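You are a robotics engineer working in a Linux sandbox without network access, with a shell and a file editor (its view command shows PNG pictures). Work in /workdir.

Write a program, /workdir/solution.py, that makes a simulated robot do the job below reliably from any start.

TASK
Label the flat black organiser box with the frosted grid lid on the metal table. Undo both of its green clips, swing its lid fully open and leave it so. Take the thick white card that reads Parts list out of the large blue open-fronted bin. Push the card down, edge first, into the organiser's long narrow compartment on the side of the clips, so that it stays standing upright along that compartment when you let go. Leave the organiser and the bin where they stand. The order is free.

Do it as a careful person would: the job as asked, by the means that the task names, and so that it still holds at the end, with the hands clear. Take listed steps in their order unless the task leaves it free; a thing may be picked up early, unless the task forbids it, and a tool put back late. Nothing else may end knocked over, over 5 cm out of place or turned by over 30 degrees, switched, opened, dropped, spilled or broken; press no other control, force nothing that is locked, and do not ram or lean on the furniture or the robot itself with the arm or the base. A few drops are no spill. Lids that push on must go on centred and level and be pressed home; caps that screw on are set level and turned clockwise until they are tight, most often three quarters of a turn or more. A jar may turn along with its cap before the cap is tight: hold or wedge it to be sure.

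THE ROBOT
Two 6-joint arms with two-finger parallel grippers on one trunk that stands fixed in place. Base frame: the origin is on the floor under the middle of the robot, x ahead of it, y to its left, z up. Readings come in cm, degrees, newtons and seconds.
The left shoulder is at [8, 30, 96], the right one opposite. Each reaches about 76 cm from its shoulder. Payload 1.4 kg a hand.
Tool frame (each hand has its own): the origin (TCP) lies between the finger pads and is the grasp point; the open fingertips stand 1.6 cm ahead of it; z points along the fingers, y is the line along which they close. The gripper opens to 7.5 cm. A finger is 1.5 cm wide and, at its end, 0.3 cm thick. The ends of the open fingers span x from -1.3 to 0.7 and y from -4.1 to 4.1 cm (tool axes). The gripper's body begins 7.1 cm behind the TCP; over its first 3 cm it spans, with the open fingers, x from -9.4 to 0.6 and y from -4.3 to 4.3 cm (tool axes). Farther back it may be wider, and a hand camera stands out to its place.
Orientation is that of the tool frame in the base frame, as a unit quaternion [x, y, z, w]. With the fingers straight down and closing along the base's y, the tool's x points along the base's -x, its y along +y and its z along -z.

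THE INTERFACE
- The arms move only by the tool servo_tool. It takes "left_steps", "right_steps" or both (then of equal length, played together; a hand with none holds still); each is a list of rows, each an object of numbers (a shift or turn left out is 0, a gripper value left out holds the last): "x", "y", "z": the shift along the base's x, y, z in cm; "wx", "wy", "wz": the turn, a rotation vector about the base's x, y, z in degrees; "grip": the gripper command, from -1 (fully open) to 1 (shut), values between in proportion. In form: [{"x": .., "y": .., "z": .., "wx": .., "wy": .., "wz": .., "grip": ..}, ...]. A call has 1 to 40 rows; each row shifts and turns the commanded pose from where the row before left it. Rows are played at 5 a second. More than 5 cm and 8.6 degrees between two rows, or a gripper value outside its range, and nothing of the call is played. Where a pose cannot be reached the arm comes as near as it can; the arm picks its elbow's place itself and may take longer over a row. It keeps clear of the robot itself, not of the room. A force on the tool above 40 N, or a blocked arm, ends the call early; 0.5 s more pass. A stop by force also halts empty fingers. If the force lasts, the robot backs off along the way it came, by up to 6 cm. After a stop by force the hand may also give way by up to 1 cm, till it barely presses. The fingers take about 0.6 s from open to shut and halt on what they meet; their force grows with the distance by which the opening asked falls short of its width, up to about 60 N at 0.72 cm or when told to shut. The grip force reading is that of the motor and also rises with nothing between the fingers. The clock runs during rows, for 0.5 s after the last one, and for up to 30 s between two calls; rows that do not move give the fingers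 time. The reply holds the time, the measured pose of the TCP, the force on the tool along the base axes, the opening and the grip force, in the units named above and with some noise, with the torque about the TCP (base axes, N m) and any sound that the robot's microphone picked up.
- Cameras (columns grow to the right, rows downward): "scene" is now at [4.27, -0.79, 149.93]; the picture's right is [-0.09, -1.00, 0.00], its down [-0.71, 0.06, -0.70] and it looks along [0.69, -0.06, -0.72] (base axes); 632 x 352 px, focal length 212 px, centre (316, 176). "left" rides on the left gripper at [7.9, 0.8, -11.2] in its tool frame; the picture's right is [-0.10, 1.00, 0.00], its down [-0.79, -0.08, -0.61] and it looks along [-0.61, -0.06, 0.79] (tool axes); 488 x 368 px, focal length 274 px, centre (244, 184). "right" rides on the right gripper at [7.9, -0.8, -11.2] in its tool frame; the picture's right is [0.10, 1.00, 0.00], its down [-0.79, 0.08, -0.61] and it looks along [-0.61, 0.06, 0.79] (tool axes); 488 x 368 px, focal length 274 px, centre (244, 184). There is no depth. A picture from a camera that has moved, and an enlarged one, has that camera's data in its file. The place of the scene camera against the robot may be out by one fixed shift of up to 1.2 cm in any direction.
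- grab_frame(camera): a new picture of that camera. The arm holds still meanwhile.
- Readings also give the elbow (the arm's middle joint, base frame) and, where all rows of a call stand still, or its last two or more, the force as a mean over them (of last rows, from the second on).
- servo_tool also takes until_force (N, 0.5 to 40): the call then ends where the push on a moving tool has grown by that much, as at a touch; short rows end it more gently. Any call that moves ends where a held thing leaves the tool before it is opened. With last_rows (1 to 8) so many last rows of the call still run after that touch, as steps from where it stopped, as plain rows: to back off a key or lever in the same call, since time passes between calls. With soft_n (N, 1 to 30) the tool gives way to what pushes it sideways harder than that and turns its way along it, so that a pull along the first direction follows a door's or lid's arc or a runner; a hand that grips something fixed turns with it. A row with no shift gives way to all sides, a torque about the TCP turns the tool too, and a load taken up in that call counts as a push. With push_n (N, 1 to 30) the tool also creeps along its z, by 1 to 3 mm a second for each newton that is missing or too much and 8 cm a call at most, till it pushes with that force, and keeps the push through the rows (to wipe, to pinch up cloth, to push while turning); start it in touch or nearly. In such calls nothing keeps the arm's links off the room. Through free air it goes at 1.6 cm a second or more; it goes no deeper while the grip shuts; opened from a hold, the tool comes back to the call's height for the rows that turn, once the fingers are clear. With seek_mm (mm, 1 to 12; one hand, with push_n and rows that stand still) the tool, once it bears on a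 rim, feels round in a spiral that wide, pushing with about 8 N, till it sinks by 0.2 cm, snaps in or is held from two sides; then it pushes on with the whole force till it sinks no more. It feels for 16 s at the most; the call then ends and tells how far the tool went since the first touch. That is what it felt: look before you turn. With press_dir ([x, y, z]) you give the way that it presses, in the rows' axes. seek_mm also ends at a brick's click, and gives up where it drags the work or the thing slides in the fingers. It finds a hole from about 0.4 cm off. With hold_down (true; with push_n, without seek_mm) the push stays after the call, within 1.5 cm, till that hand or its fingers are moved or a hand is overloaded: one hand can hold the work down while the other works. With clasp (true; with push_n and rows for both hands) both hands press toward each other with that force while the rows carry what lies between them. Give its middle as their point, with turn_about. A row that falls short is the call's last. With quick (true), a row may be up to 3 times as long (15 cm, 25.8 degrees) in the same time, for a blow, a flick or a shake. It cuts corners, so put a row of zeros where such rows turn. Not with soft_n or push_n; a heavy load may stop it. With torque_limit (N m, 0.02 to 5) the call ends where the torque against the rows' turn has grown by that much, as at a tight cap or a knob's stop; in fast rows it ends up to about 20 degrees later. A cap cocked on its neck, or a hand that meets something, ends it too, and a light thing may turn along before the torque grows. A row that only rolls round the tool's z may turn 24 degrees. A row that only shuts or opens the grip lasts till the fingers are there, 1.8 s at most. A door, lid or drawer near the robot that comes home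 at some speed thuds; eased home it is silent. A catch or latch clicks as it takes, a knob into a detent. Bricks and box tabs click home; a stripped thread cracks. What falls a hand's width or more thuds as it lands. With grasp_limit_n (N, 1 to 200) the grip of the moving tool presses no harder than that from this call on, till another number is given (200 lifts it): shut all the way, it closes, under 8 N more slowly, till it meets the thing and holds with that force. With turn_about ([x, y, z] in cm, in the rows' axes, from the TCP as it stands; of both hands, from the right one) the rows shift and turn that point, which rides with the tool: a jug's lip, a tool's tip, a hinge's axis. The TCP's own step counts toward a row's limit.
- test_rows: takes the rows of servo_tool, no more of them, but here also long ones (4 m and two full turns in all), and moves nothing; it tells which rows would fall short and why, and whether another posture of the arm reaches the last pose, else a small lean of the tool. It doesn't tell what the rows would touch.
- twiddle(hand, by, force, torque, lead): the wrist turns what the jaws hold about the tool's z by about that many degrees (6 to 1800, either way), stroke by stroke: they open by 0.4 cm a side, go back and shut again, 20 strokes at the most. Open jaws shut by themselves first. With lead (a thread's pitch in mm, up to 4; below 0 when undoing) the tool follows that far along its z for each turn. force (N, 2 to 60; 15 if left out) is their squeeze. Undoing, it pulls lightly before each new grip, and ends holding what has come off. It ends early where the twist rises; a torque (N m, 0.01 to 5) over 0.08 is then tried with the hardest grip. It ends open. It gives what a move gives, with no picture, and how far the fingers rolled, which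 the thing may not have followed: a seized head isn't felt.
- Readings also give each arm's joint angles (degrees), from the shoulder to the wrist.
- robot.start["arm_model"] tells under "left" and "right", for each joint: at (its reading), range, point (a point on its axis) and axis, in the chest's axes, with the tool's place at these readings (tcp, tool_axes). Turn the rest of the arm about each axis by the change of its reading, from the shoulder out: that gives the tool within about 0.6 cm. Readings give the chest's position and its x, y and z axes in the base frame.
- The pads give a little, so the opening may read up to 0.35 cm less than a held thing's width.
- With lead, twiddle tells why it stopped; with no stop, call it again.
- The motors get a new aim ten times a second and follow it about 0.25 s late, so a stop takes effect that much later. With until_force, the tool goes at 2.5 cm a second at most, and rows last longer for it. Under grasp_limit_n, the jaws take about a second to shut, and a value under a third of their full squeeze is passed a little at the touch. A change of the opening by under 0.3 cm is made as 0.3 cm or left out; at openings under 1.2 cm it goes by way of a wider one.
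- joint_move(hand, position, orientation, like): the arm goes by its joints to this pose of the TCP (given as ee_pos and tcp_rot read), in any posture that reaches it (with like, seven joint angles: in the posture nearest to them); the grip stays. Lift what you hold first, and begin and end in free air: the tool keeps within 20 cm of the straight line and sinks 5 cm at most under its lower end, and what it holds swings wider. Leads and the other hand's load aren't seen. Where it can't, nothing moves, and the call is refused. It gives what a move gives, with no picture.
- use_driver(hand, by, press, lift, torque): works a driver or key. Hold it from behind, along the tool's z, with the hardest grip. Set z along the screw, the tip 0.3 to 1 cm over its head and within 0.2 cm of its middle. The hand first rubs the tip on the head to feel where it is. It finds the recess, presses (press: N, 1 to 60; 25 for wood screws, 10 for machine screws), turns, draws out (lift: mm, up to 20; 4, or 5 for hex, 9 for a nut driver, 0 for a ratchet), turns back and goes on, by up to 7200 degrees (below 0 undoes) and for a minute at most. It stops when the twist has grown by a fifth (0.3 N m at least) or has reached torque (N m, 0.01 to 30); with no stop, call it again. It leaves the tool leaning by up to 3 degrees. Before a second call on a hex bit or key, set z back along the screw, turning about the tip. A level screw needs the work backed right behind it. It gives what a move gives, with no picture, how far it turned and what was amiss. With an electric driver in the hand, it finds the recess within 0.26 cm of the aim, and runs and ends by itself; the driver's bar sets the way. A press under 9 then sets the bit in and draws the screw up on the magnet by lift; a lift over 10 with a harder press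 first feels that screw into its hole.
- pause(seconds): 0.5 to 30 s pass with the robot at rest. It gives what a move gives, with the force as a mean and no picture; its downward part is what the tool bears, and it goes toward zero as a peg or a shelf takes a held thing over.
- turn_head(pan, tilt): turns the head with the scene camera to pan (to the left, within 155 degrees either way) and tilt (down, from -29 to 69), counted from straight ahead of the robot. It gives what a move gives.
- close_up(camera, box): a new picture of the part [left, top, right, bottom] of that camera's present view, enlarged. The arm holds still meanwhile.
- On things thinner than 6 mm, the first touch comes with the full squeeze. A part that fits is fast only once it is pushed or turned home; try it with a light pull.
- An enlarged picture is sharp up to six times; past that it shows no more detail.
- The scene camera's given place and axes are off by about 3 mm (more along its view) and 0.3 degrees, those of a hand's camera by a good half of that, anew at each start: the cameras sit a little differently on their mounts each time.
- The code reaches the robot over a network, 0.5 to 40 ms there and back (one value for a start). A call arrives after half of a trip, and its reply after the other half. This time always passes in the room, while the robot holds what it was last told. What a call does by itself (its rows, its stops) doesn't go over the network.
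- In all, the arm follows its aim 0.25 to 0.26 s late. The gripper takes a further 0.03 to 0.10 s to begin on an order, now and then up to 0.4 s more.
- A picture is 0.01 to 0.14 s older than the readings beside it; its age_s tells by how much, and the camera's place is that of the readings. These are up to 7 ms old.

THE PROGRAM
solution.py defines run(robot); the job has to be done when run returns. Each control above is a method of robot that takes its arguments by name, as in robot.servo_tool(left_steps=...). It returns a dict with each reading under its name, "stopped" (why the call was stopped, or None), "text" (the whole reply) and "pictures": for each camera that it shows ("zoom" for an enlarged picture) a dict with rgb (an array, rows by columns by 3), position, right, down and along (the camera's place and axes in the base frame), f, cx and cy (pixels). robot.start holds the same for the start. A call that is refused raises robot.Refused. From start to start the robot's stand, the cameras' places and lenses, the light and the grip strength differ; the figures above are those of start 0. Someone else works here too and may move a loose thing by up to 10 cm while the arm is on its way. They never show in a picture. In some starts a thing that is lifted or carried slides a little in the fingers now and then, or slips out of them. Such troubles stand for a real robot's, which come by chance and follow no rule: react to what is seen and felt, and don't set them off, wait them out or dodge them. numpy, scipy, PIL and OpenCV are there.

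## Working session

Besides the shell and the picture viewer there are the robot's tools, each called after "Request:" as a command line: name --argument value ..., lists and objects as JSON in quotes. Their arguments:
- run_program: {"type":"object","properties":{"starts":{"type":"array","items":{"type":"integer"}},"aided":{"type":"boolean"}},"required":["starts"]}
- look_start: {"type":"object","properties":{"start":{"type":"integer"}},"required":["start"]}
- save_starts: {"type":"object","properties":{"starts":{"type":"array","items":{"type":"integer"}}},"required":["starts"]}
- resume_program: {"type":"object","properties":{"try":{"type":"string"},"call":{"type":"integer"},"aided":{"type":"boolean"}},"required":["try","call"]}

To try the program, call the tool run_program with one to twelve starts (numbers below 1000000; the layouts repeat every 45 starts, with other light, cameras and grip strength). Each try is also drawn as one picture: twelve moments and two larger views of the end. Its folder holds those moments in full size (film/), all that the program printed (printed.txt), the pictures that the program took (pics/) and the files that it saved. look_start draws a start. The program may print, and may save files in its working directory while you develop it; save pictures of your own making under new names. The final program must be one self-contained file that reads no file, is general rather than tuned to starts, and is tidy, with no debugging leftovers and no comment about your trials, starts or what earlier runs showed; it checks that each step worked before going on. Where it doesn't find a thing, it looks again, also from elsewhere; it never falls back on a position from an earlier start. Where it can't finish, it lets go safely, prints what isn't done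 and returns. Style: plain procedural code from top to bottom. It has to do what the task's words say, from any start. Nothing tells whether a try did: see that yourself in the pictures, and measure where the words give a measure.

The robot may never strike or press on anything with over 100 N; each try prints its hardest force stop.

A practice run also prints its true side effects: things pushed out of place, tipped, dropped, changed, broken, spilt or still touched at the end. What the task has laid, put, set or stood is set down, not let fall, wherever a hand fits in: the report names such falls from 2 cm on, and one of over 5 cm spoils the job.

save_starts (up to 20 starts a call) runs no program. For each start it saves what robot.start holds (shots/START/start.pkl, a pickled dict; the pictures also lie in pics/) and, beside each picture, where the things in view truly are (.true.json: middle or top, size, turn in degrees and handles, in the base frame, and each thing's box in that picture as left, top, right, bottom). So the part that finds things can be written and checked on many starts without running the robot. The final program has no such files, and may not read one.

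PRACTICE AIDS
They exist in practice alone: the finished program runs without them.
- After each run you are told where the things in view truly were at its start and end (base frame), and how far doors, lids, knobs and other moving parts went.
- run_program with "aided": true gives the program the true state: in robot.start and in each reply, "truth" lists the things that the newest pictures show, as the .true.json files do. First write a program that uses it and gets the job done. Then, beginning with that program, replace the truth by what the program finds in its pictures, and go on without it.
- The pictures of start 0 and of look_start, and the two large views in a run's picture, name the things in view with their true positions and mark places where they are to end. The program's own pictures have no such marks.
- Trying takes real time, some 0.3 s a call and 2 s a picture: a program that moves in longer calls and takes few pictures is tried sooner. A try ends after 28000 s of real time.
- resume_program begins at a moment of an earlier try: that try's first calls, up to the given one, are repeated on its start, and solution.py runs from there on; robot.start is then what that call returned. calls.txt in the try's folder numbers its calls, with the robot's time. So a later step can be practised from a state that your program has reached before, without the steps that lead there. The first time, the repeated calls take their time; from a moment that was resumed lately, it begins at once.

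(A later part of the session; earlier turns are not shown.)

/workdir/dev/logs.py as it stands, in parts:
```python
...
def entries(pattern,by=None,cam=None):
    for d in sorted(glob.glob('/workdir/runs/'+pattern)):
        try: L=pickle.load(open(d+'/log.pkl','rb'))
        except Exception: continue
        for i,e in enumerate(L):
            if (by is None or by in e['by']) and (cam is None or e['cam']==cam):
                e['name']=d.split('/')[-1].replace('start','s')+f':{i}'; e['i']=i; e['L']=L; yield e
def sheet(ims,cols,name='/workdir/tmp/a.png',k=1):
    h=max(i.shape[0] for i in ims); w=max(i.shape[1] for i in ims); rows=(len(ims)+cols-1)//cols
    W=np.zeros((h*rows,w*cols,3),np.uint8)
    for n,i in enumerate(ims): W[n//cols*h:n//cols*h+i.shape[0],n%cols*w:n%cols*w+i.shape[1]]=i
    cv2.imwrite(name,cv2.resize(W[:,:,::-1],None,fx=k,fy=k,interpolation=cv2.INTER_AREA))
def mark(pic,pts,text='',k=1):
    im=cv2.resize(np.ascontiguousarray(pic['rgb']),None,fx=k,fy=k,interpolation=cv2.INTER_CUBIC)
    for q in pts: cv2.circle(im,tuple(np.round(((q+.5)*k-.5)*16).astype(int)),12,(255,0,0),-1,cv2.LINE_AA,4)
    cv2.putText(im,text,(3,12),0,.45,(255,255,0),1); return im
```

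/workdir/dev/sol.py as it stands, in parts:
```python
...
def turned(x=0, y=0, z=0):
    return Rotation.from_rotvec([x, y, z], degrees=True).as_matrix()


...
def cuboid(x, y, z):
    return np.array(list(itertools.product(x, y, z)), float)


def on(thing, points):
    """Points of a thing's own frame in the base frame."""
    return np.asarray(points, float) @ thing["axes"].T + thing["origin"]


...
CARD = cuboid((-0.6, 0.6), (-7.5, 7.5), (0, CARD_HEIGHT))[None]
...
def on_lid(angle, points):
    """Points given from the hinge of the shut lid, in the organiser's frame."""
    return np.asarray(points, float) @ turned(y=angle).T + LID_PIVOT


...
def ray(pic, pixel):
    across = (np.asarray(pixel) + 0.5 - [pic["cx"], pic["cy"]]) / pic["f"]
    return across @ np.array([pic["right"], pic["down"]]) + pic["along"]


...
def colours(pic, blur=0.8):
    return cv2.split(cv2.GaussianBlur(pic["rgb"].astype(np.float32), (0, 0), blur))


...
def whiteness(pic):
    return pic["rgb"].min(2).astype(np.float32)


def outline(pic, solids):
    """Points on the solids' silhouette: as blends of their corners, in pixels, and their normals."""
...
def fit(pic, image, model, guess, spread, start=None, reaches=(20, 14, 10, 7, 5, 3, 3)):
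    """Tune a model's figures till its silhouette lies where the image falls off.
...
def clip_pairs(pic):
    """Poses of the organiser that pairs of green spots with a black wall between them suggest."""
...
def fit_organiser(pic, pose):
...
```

View /workdir/tmp/a.png

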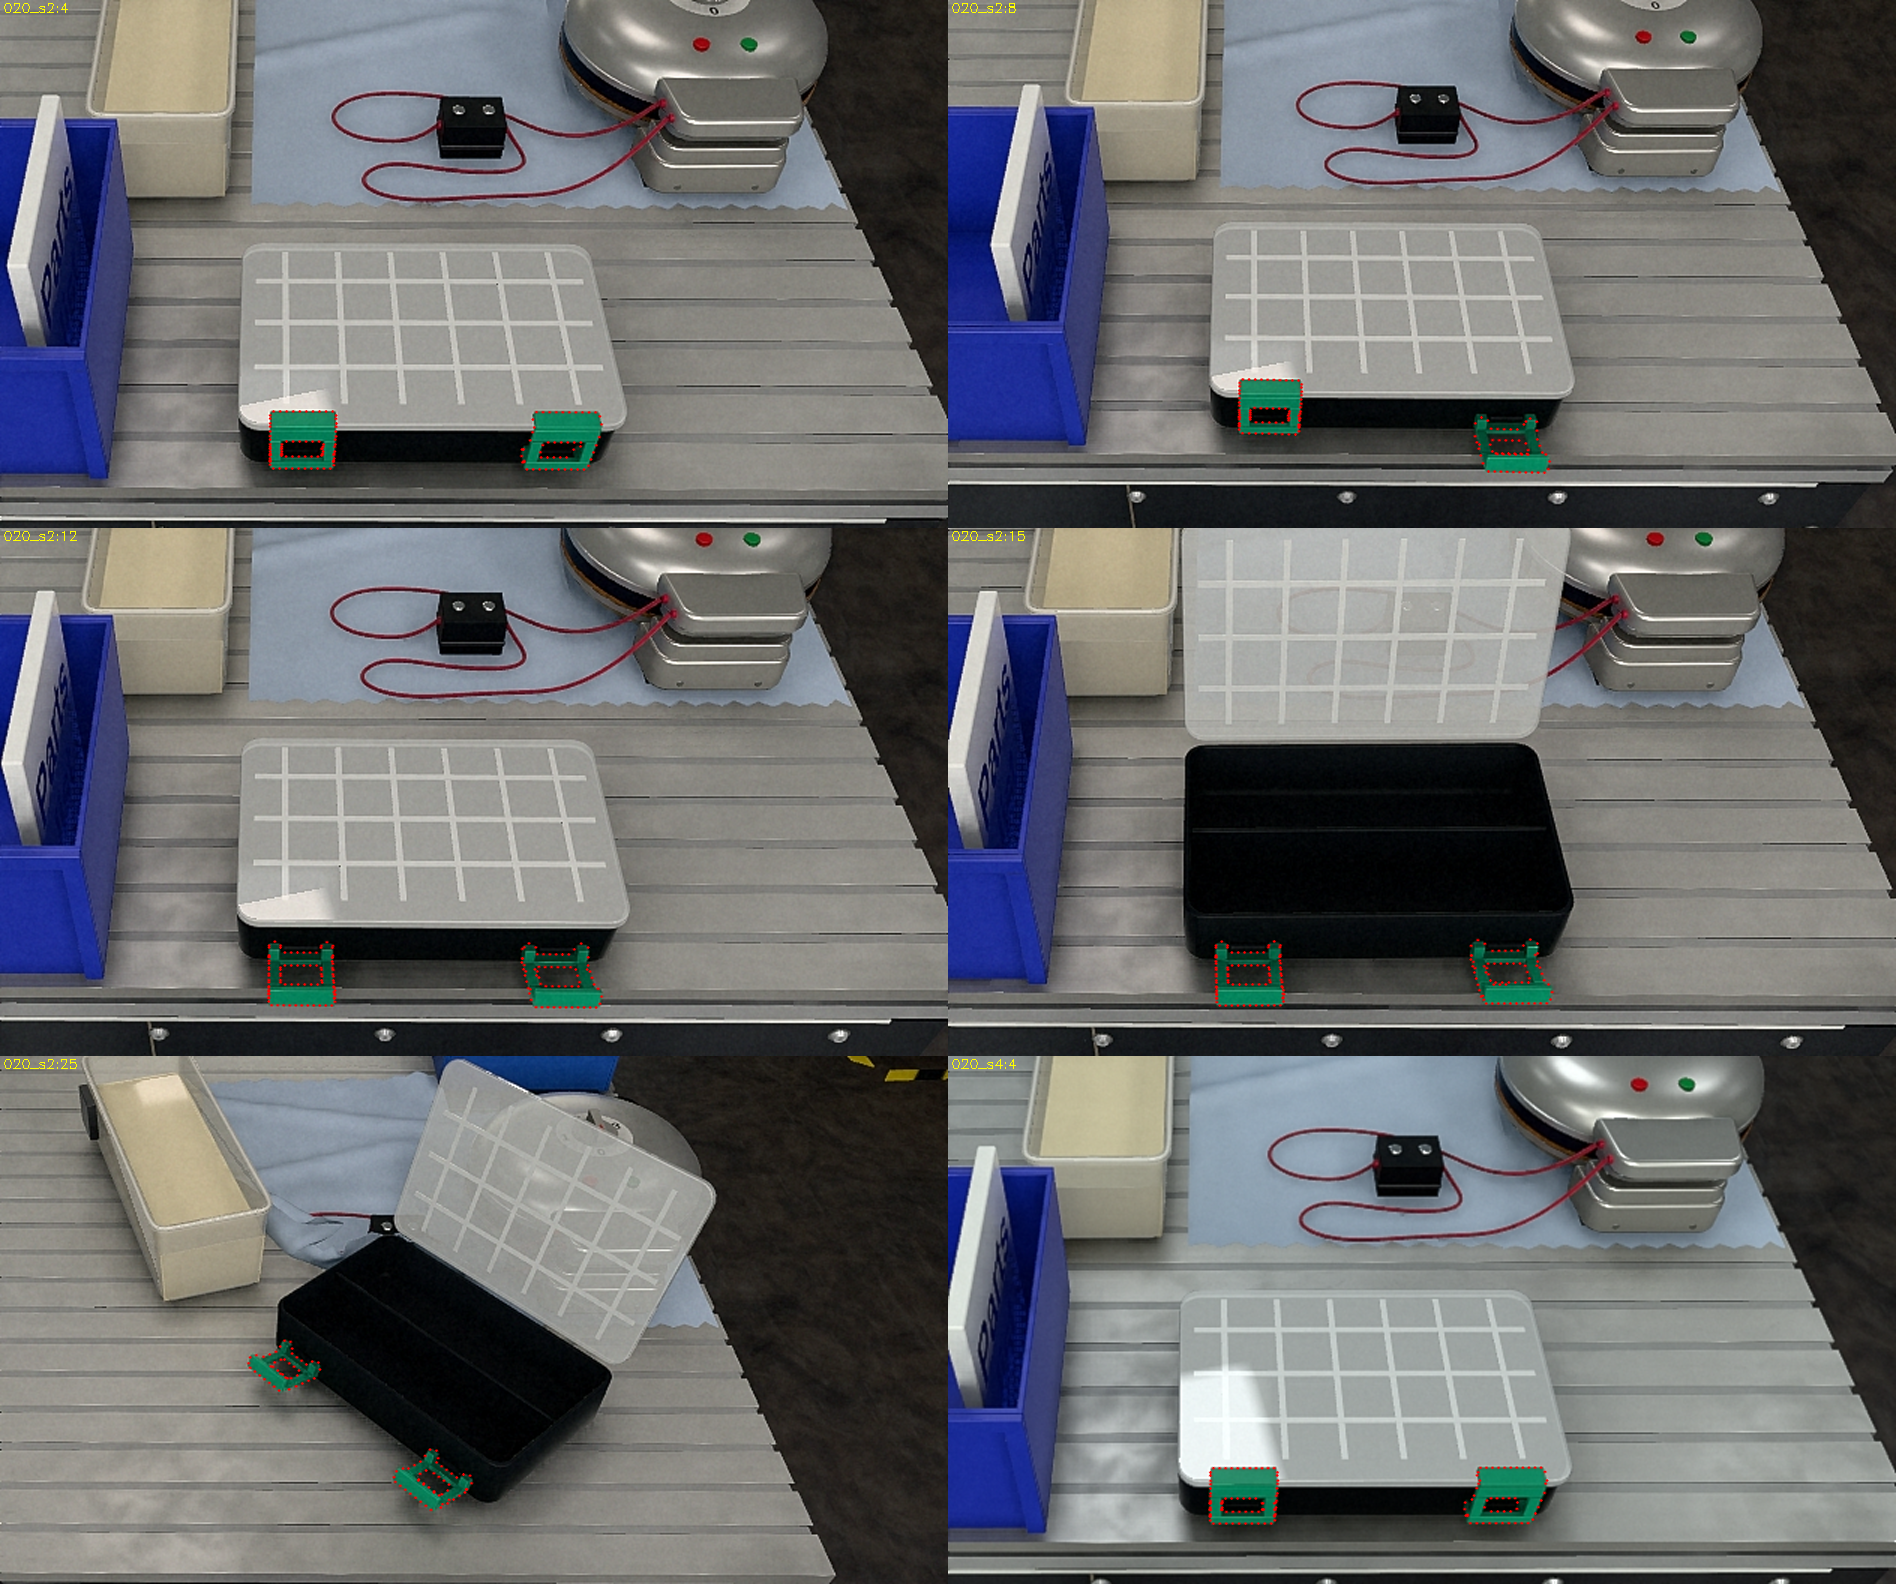

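```bash
cd /workdir; cat > dev/t4.py <<'E'
import sys; sys.path.insert(0,'/workdir/dev'); from logs import *
ims=[]
for s in (1,3,4):
    es=[e for e in entries(f'020_start{s}') if not {'find_organiser','sight'}&set(e['by']) and e['by'][0]!='__init__']
    ims+=[mark(e['pic'],[],e['name']) for e in es[:4]]+[np.zeros((10,10,3),np.uint8)]*(4-len(es[:4]))
sheet(ims,4,k=.8)
E
python3 dev/t4.py
```

```text
(no output)
```

View /workdir/tmp/a.png

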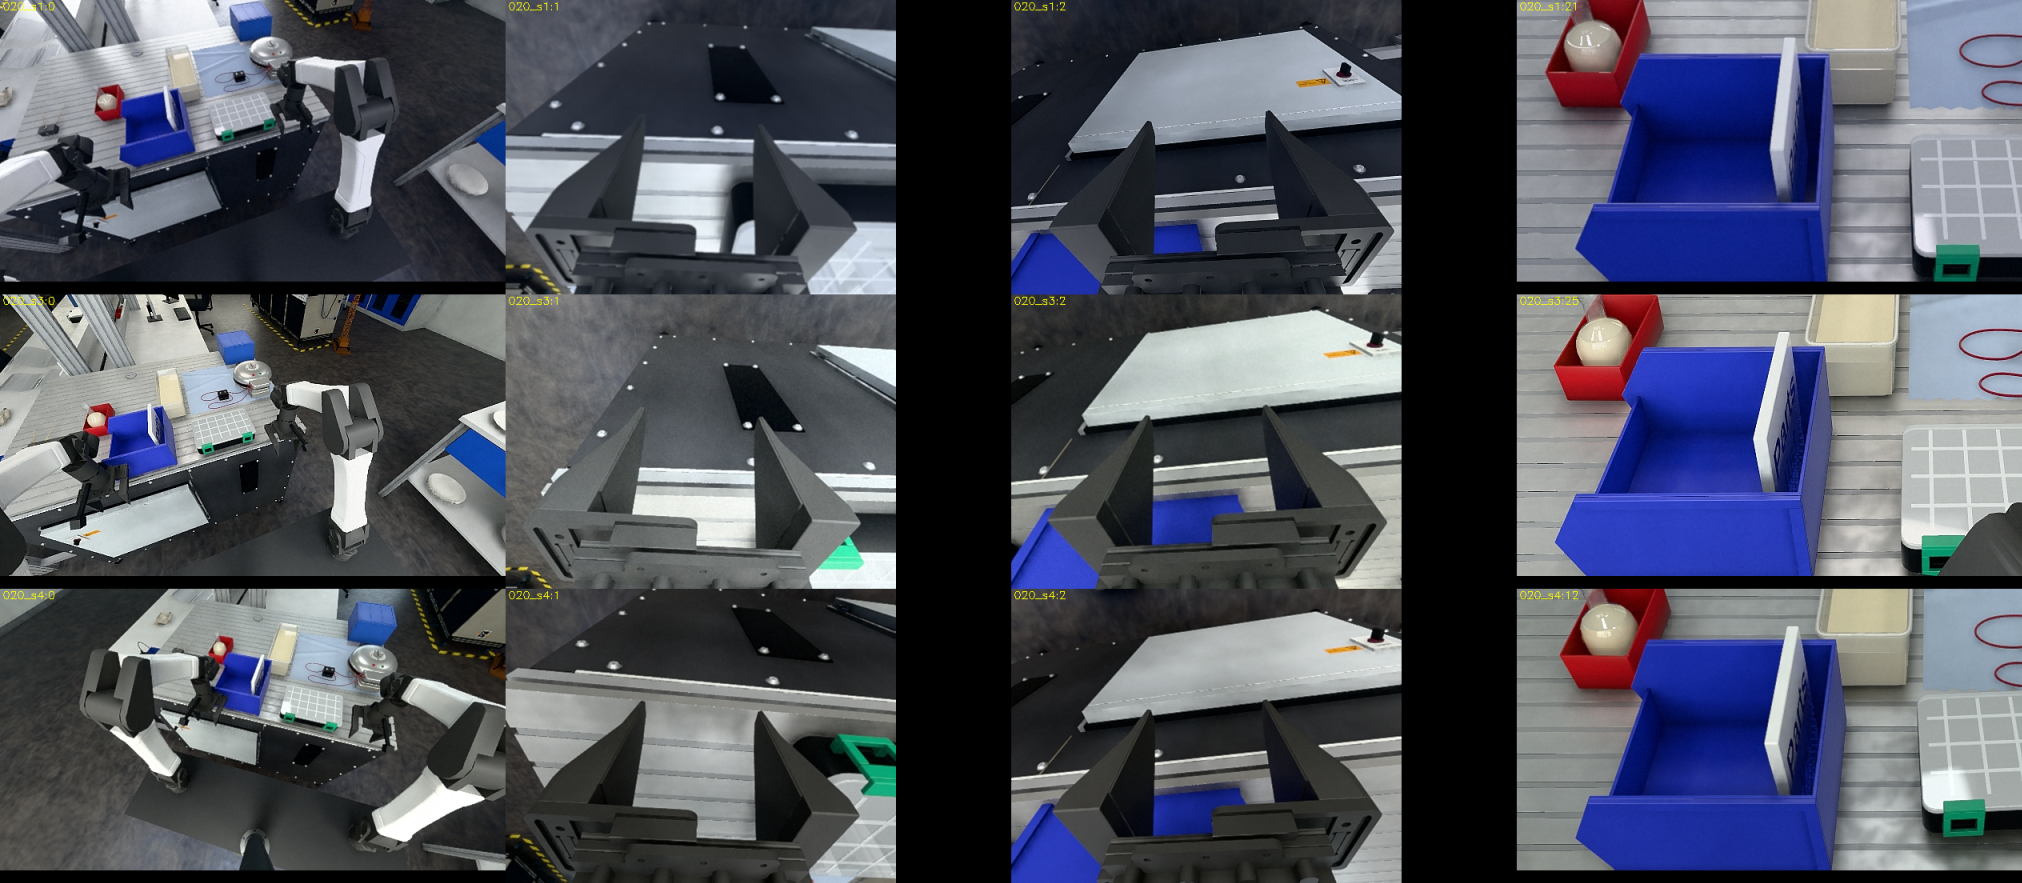

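```bash
cd /workdir; cat > dev/t4.py <<'E'
import sys; sys.path.insert(0,'/workdir/dev'); from logs import *
ims=[]
for s in (1,3,4):
    es=[e for e in entries(f'020_start{s}') if not {'find_organiser','sight'}&set(e['by']) and e['i']>2][1:]
    ims+=[mark(e['pic'],[],e['name']) for e in es[:3]]+[np.zeros((10,10,3),np.uint8)]*(3-len(es[:3]))
sheet(ims,3,k=1)
E
python3 dev/t4.py
```

```text
(no output)
```

View /workdir/tmp/a.png

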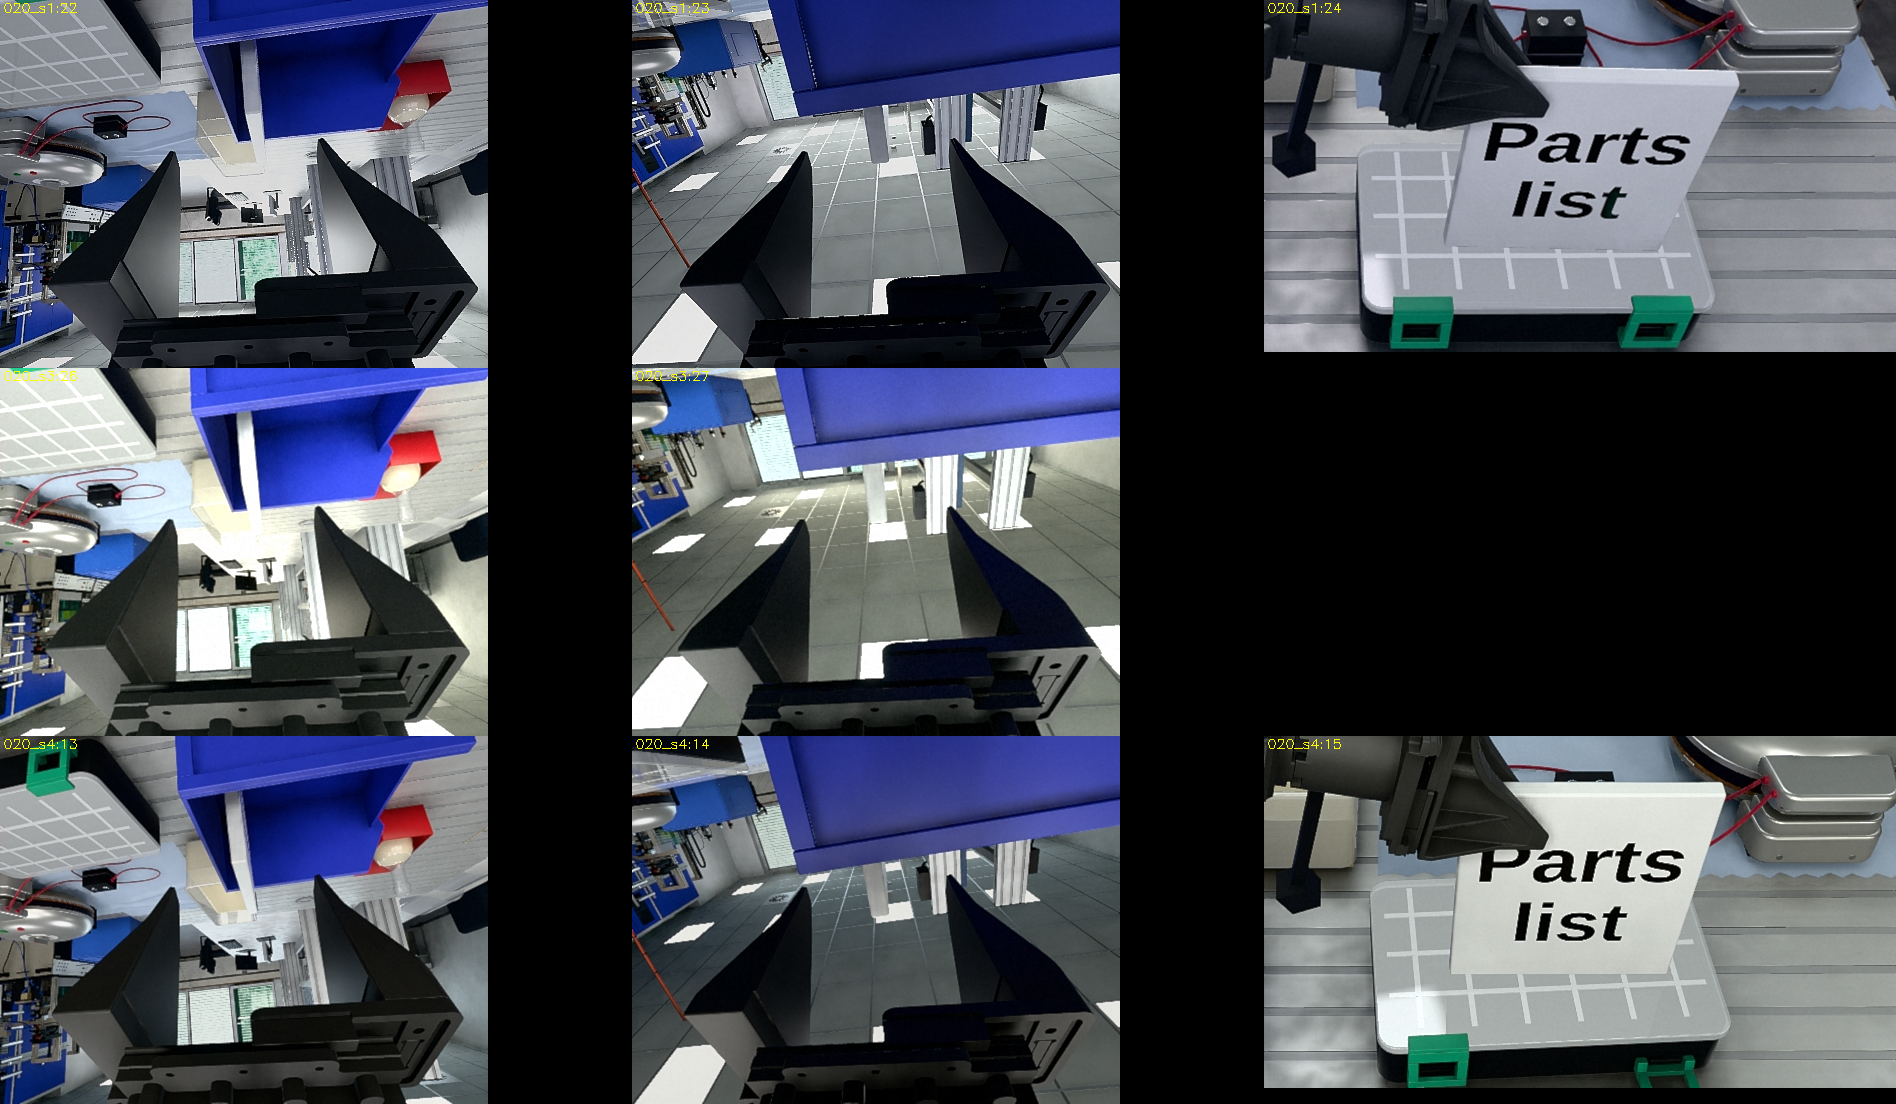

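```bash
cd /workdir; cat > dev/t5.py <<'E'
import sys; sys.path.insert(0,'/workdir/dev'); from logs import *
exec(open('/workdir/dev/sol.py').read())
np.set_printoptions(precision=2,suppress=True,linewidth=170)
def blobs(pic):
    grey=cv2.GaussianBlur(pic['rgb'].mean(2).astype(np.float32),(0,0),.6)
    paper=cv2.morphologyEx(grey,cv2.MORPH_CLOSE,np.ones((19,19)))
    n,lab,st,c=cv2.connectedComponentsWithStats(((grey<.55*paper)&(paper>70)).astype(np.uint8))
    return c[1:][st[1:,4]>12],st[1:,4][st[1:,4]>12]
ims=[]
L=pickle.load(open('runs/019_start0/log.pkl','rb'))
cases=[(L[5]['pic'],{t['name']:t for t in L[5]['truth']}['parts manual'],[.3,.2,1.3])]
e=list(entries('020_start4'))[15]; cases.append((e['pic'],e['truth']['parts manual'],[0,-.5,.7]))
for pic,t,o in cases:
    g=np.r_[np.array(t['centre'])+o,0,0,t['yaw']%360-180]
    pose=lambda f:dict(axes=turned(*f[3:]),origin=f[:3]-turned(*f[3:])@[0,0,8.25])
    f,sh=fit(pic,whiteness(pic),lambda f:on(pose(f),CARD),g,[2,2,2,5,5,5],reaches=(12,10,7,5,3,3))
    print(f,sh,t); card=pose(f)
    c,a=blobs(pic); rays=ray(pic,c)@card['axes']; o=(pic['position']-card['origin'])@card['axes']
    P=o+rays*((-.6-o[0])/rays[:,:1]); ok=(abs(P[:,1])<7)&(P[:,2]>2)&(P[:,2]<15)
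    Q=np.c_[P[ok],a[ok]]; print(Q[np.lexsort((-Q[:,1],Q[:,2]<8.6))][:,1:].T)
    ims.append(mark(pic,np.r_[outline(pic,on(card,CARD))[1],c],'',1.5))
sheet(ims,2)
E
python3 dev/t5.py
```

```text
[ 44.97  -6.86 100.29   2.83  -1.93   0.86] 0.8674698795180723 {'name': 'parts manual', 'centre': [45.0, -7.2, 99.1], 'size': [1.2, 15.0, 16.5], 'yaw': -179.0, 'tilt': 3, 'foot_top_z': [90.5, 107.7]}
[[  4.93   1.51  -0.76  -2.74  -5.06   3.02   1.57   1.57  -0.61  -2.87]
 [ 11.51  10.63  10.95  11.03  10.73   5.61   5.05   7.16   5.04   5.36]
 [431.   324.   175.   207.   267.   167.   117.    21.   226.   168.  ]]
[ 51.17 -11.84  99.82   0.57  -0.39   0.54] 0.8472222222222222 {'name': 'parts manual', 'centre': [50.5, -11.1, 99.8], 'size': [1.2, 15.0, 16.5], 'yaw': -180.0, 'tilt': 1, 'foot_top_z': [91.5, 108.2]}
[[  5.09   2.55   1.62  -0.67  -2.69  -5.05   3.12   1.67   1.66  -0.54  -2.85]
 [ 10.94  13.17  10.61  10.9   10.98  10.7    5.51   7.11   5.     4.99   5.28]
 [696.    49.   826.   438.   530.   711.   410.    53.   296.   578.   440.  ]]
```

View /workdir/tmp/a.png

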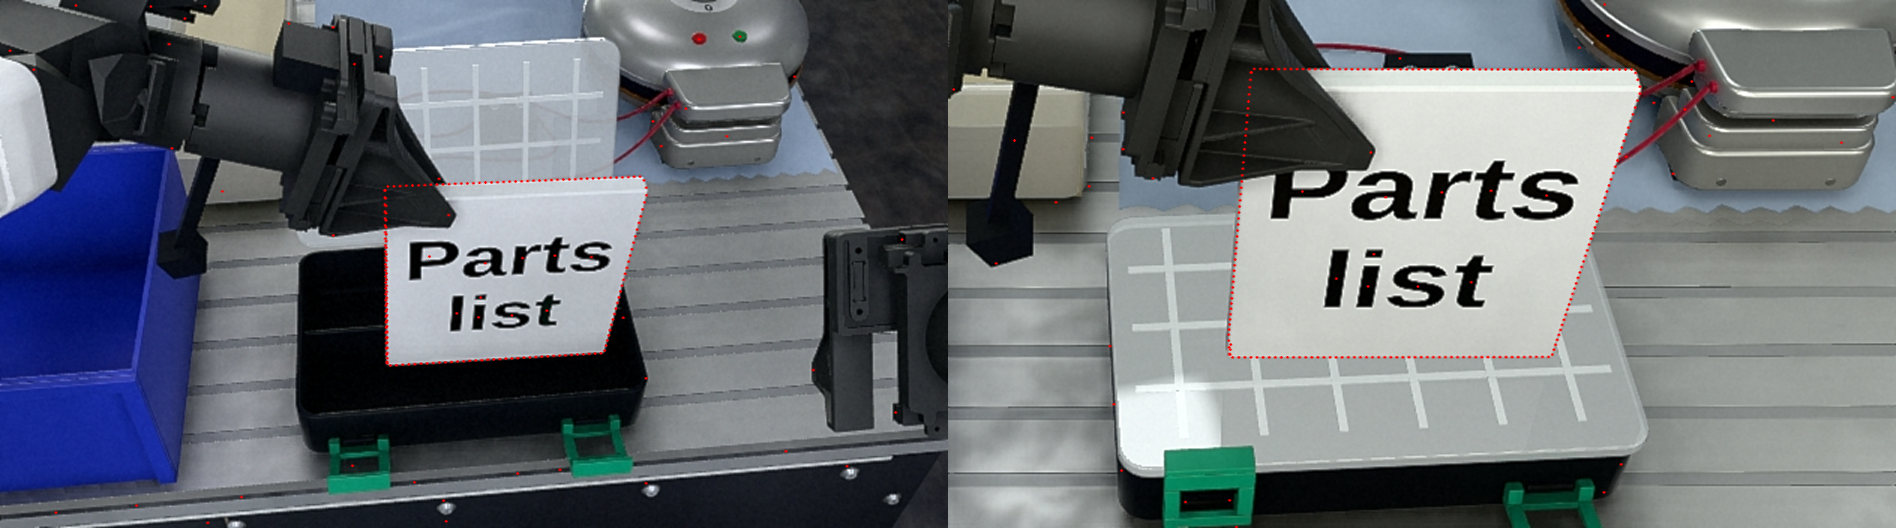

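```bash
cd /workdir; cat > dev/t6.py <<'E'
import sys; sys.path.insert(0,'/workdir/dev'); from logs import *
exec(open('/workdir/dev/sol.py').read())
np.set_printoptions(precision=2,suppress=True,linewidth=170)
def blueness(pic):
    r,g,b=colours(pic,.1); return 150*np.maximum(b-np.maximum(r,g),0)/(b+20)
ims=[]
for s,i,o in ((1,21,[-.12,-.49,.42]),(3,25,[-.45,.4,.85]),(4,12,[0,-.52,.67])):
    e=list(entries(f'020_start{s}'))[i]; pic=e['pic']; c=np.array(e['truth']['stacking bin']['centre'])*[1,1,0]+[0,0,85]+o
    def model(f):
        m=cuboid((-10.5,10.5),(-11.5,6),(0,12.5))
        return (np.array([[(-f[0] if x<0 else f[0]) if z>0 else (-f[1] if x<0 else f[1]),(f[2] if z>0 else f[3]) if y<0 else y,f[4] if z>0 else 0] for x,y,z in m])+c)[None]
    f,sh=fit(pic,blueness(pic),model,[10.5,10,-11.5,-11.5,12.5],[1,1,1,1,.1],reaches=(10,7,5,3,3)); print(f,sh)
    ims.append(mark(pic,outline(pic,model(f))[1],'',1.5))
# lid grid
def grid(f):
    xs=f[0]+f[1]*np.array([-1,0,1]); ys=f[2]*np.arange(-2.5,3)
    return np.array([cuboid((x-.15,x+.15),(-10,10),(f[3],f[3]+.01)) for x in xs]+[cuboid((-13.5,-2),(y-.15,y+.15),(f[3],f[3]+.01)) for y in ys])
for s,i,a in ((2,4,0),(4,4,0),(2,15,105),(2,25,105)):
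    e=list(entries(f'020_start{s}'))[i]; pic=e['pic']; b=fit_organiser(pic,clip_pairs(e['L'][i-1]['pic'])[0])
    m=lambda f:on(b,on_lid(a,grid(f)))
    f,sh=fit(pic,whiteness(pic)*2,m,[-7.7,3.68,3.6,.55],[1,1,1,.001],reaches=(7,5,3,3)); print(a,f,sh)
    if i==15: ims.append(mark(pic,outline(pic,m(f))[1],'',1.5))
sheet(ims,2)
E
python3 dev/t6.py
```

```text
[ 10.2   10.2  -11.55 -11.57  12.5 ] 0.6071428571428571
[  9.6    9.5  -11.66 -11.75  12.59] 0.48627450980392156
[ 10.12  10.1  -11.56 -11.61  12.51] 0.7263681592039801
0 [-7.58  3.71  3.61  0.55] 1.0
0 [-7.59  3.68  3.6   0.55] 0.9980769230769231
105 [-7.19  3.71  3.61  0.55] 0.989247311827957
105 [-7.22  3.7   3.6   0.55] 0.9206521739130434
```

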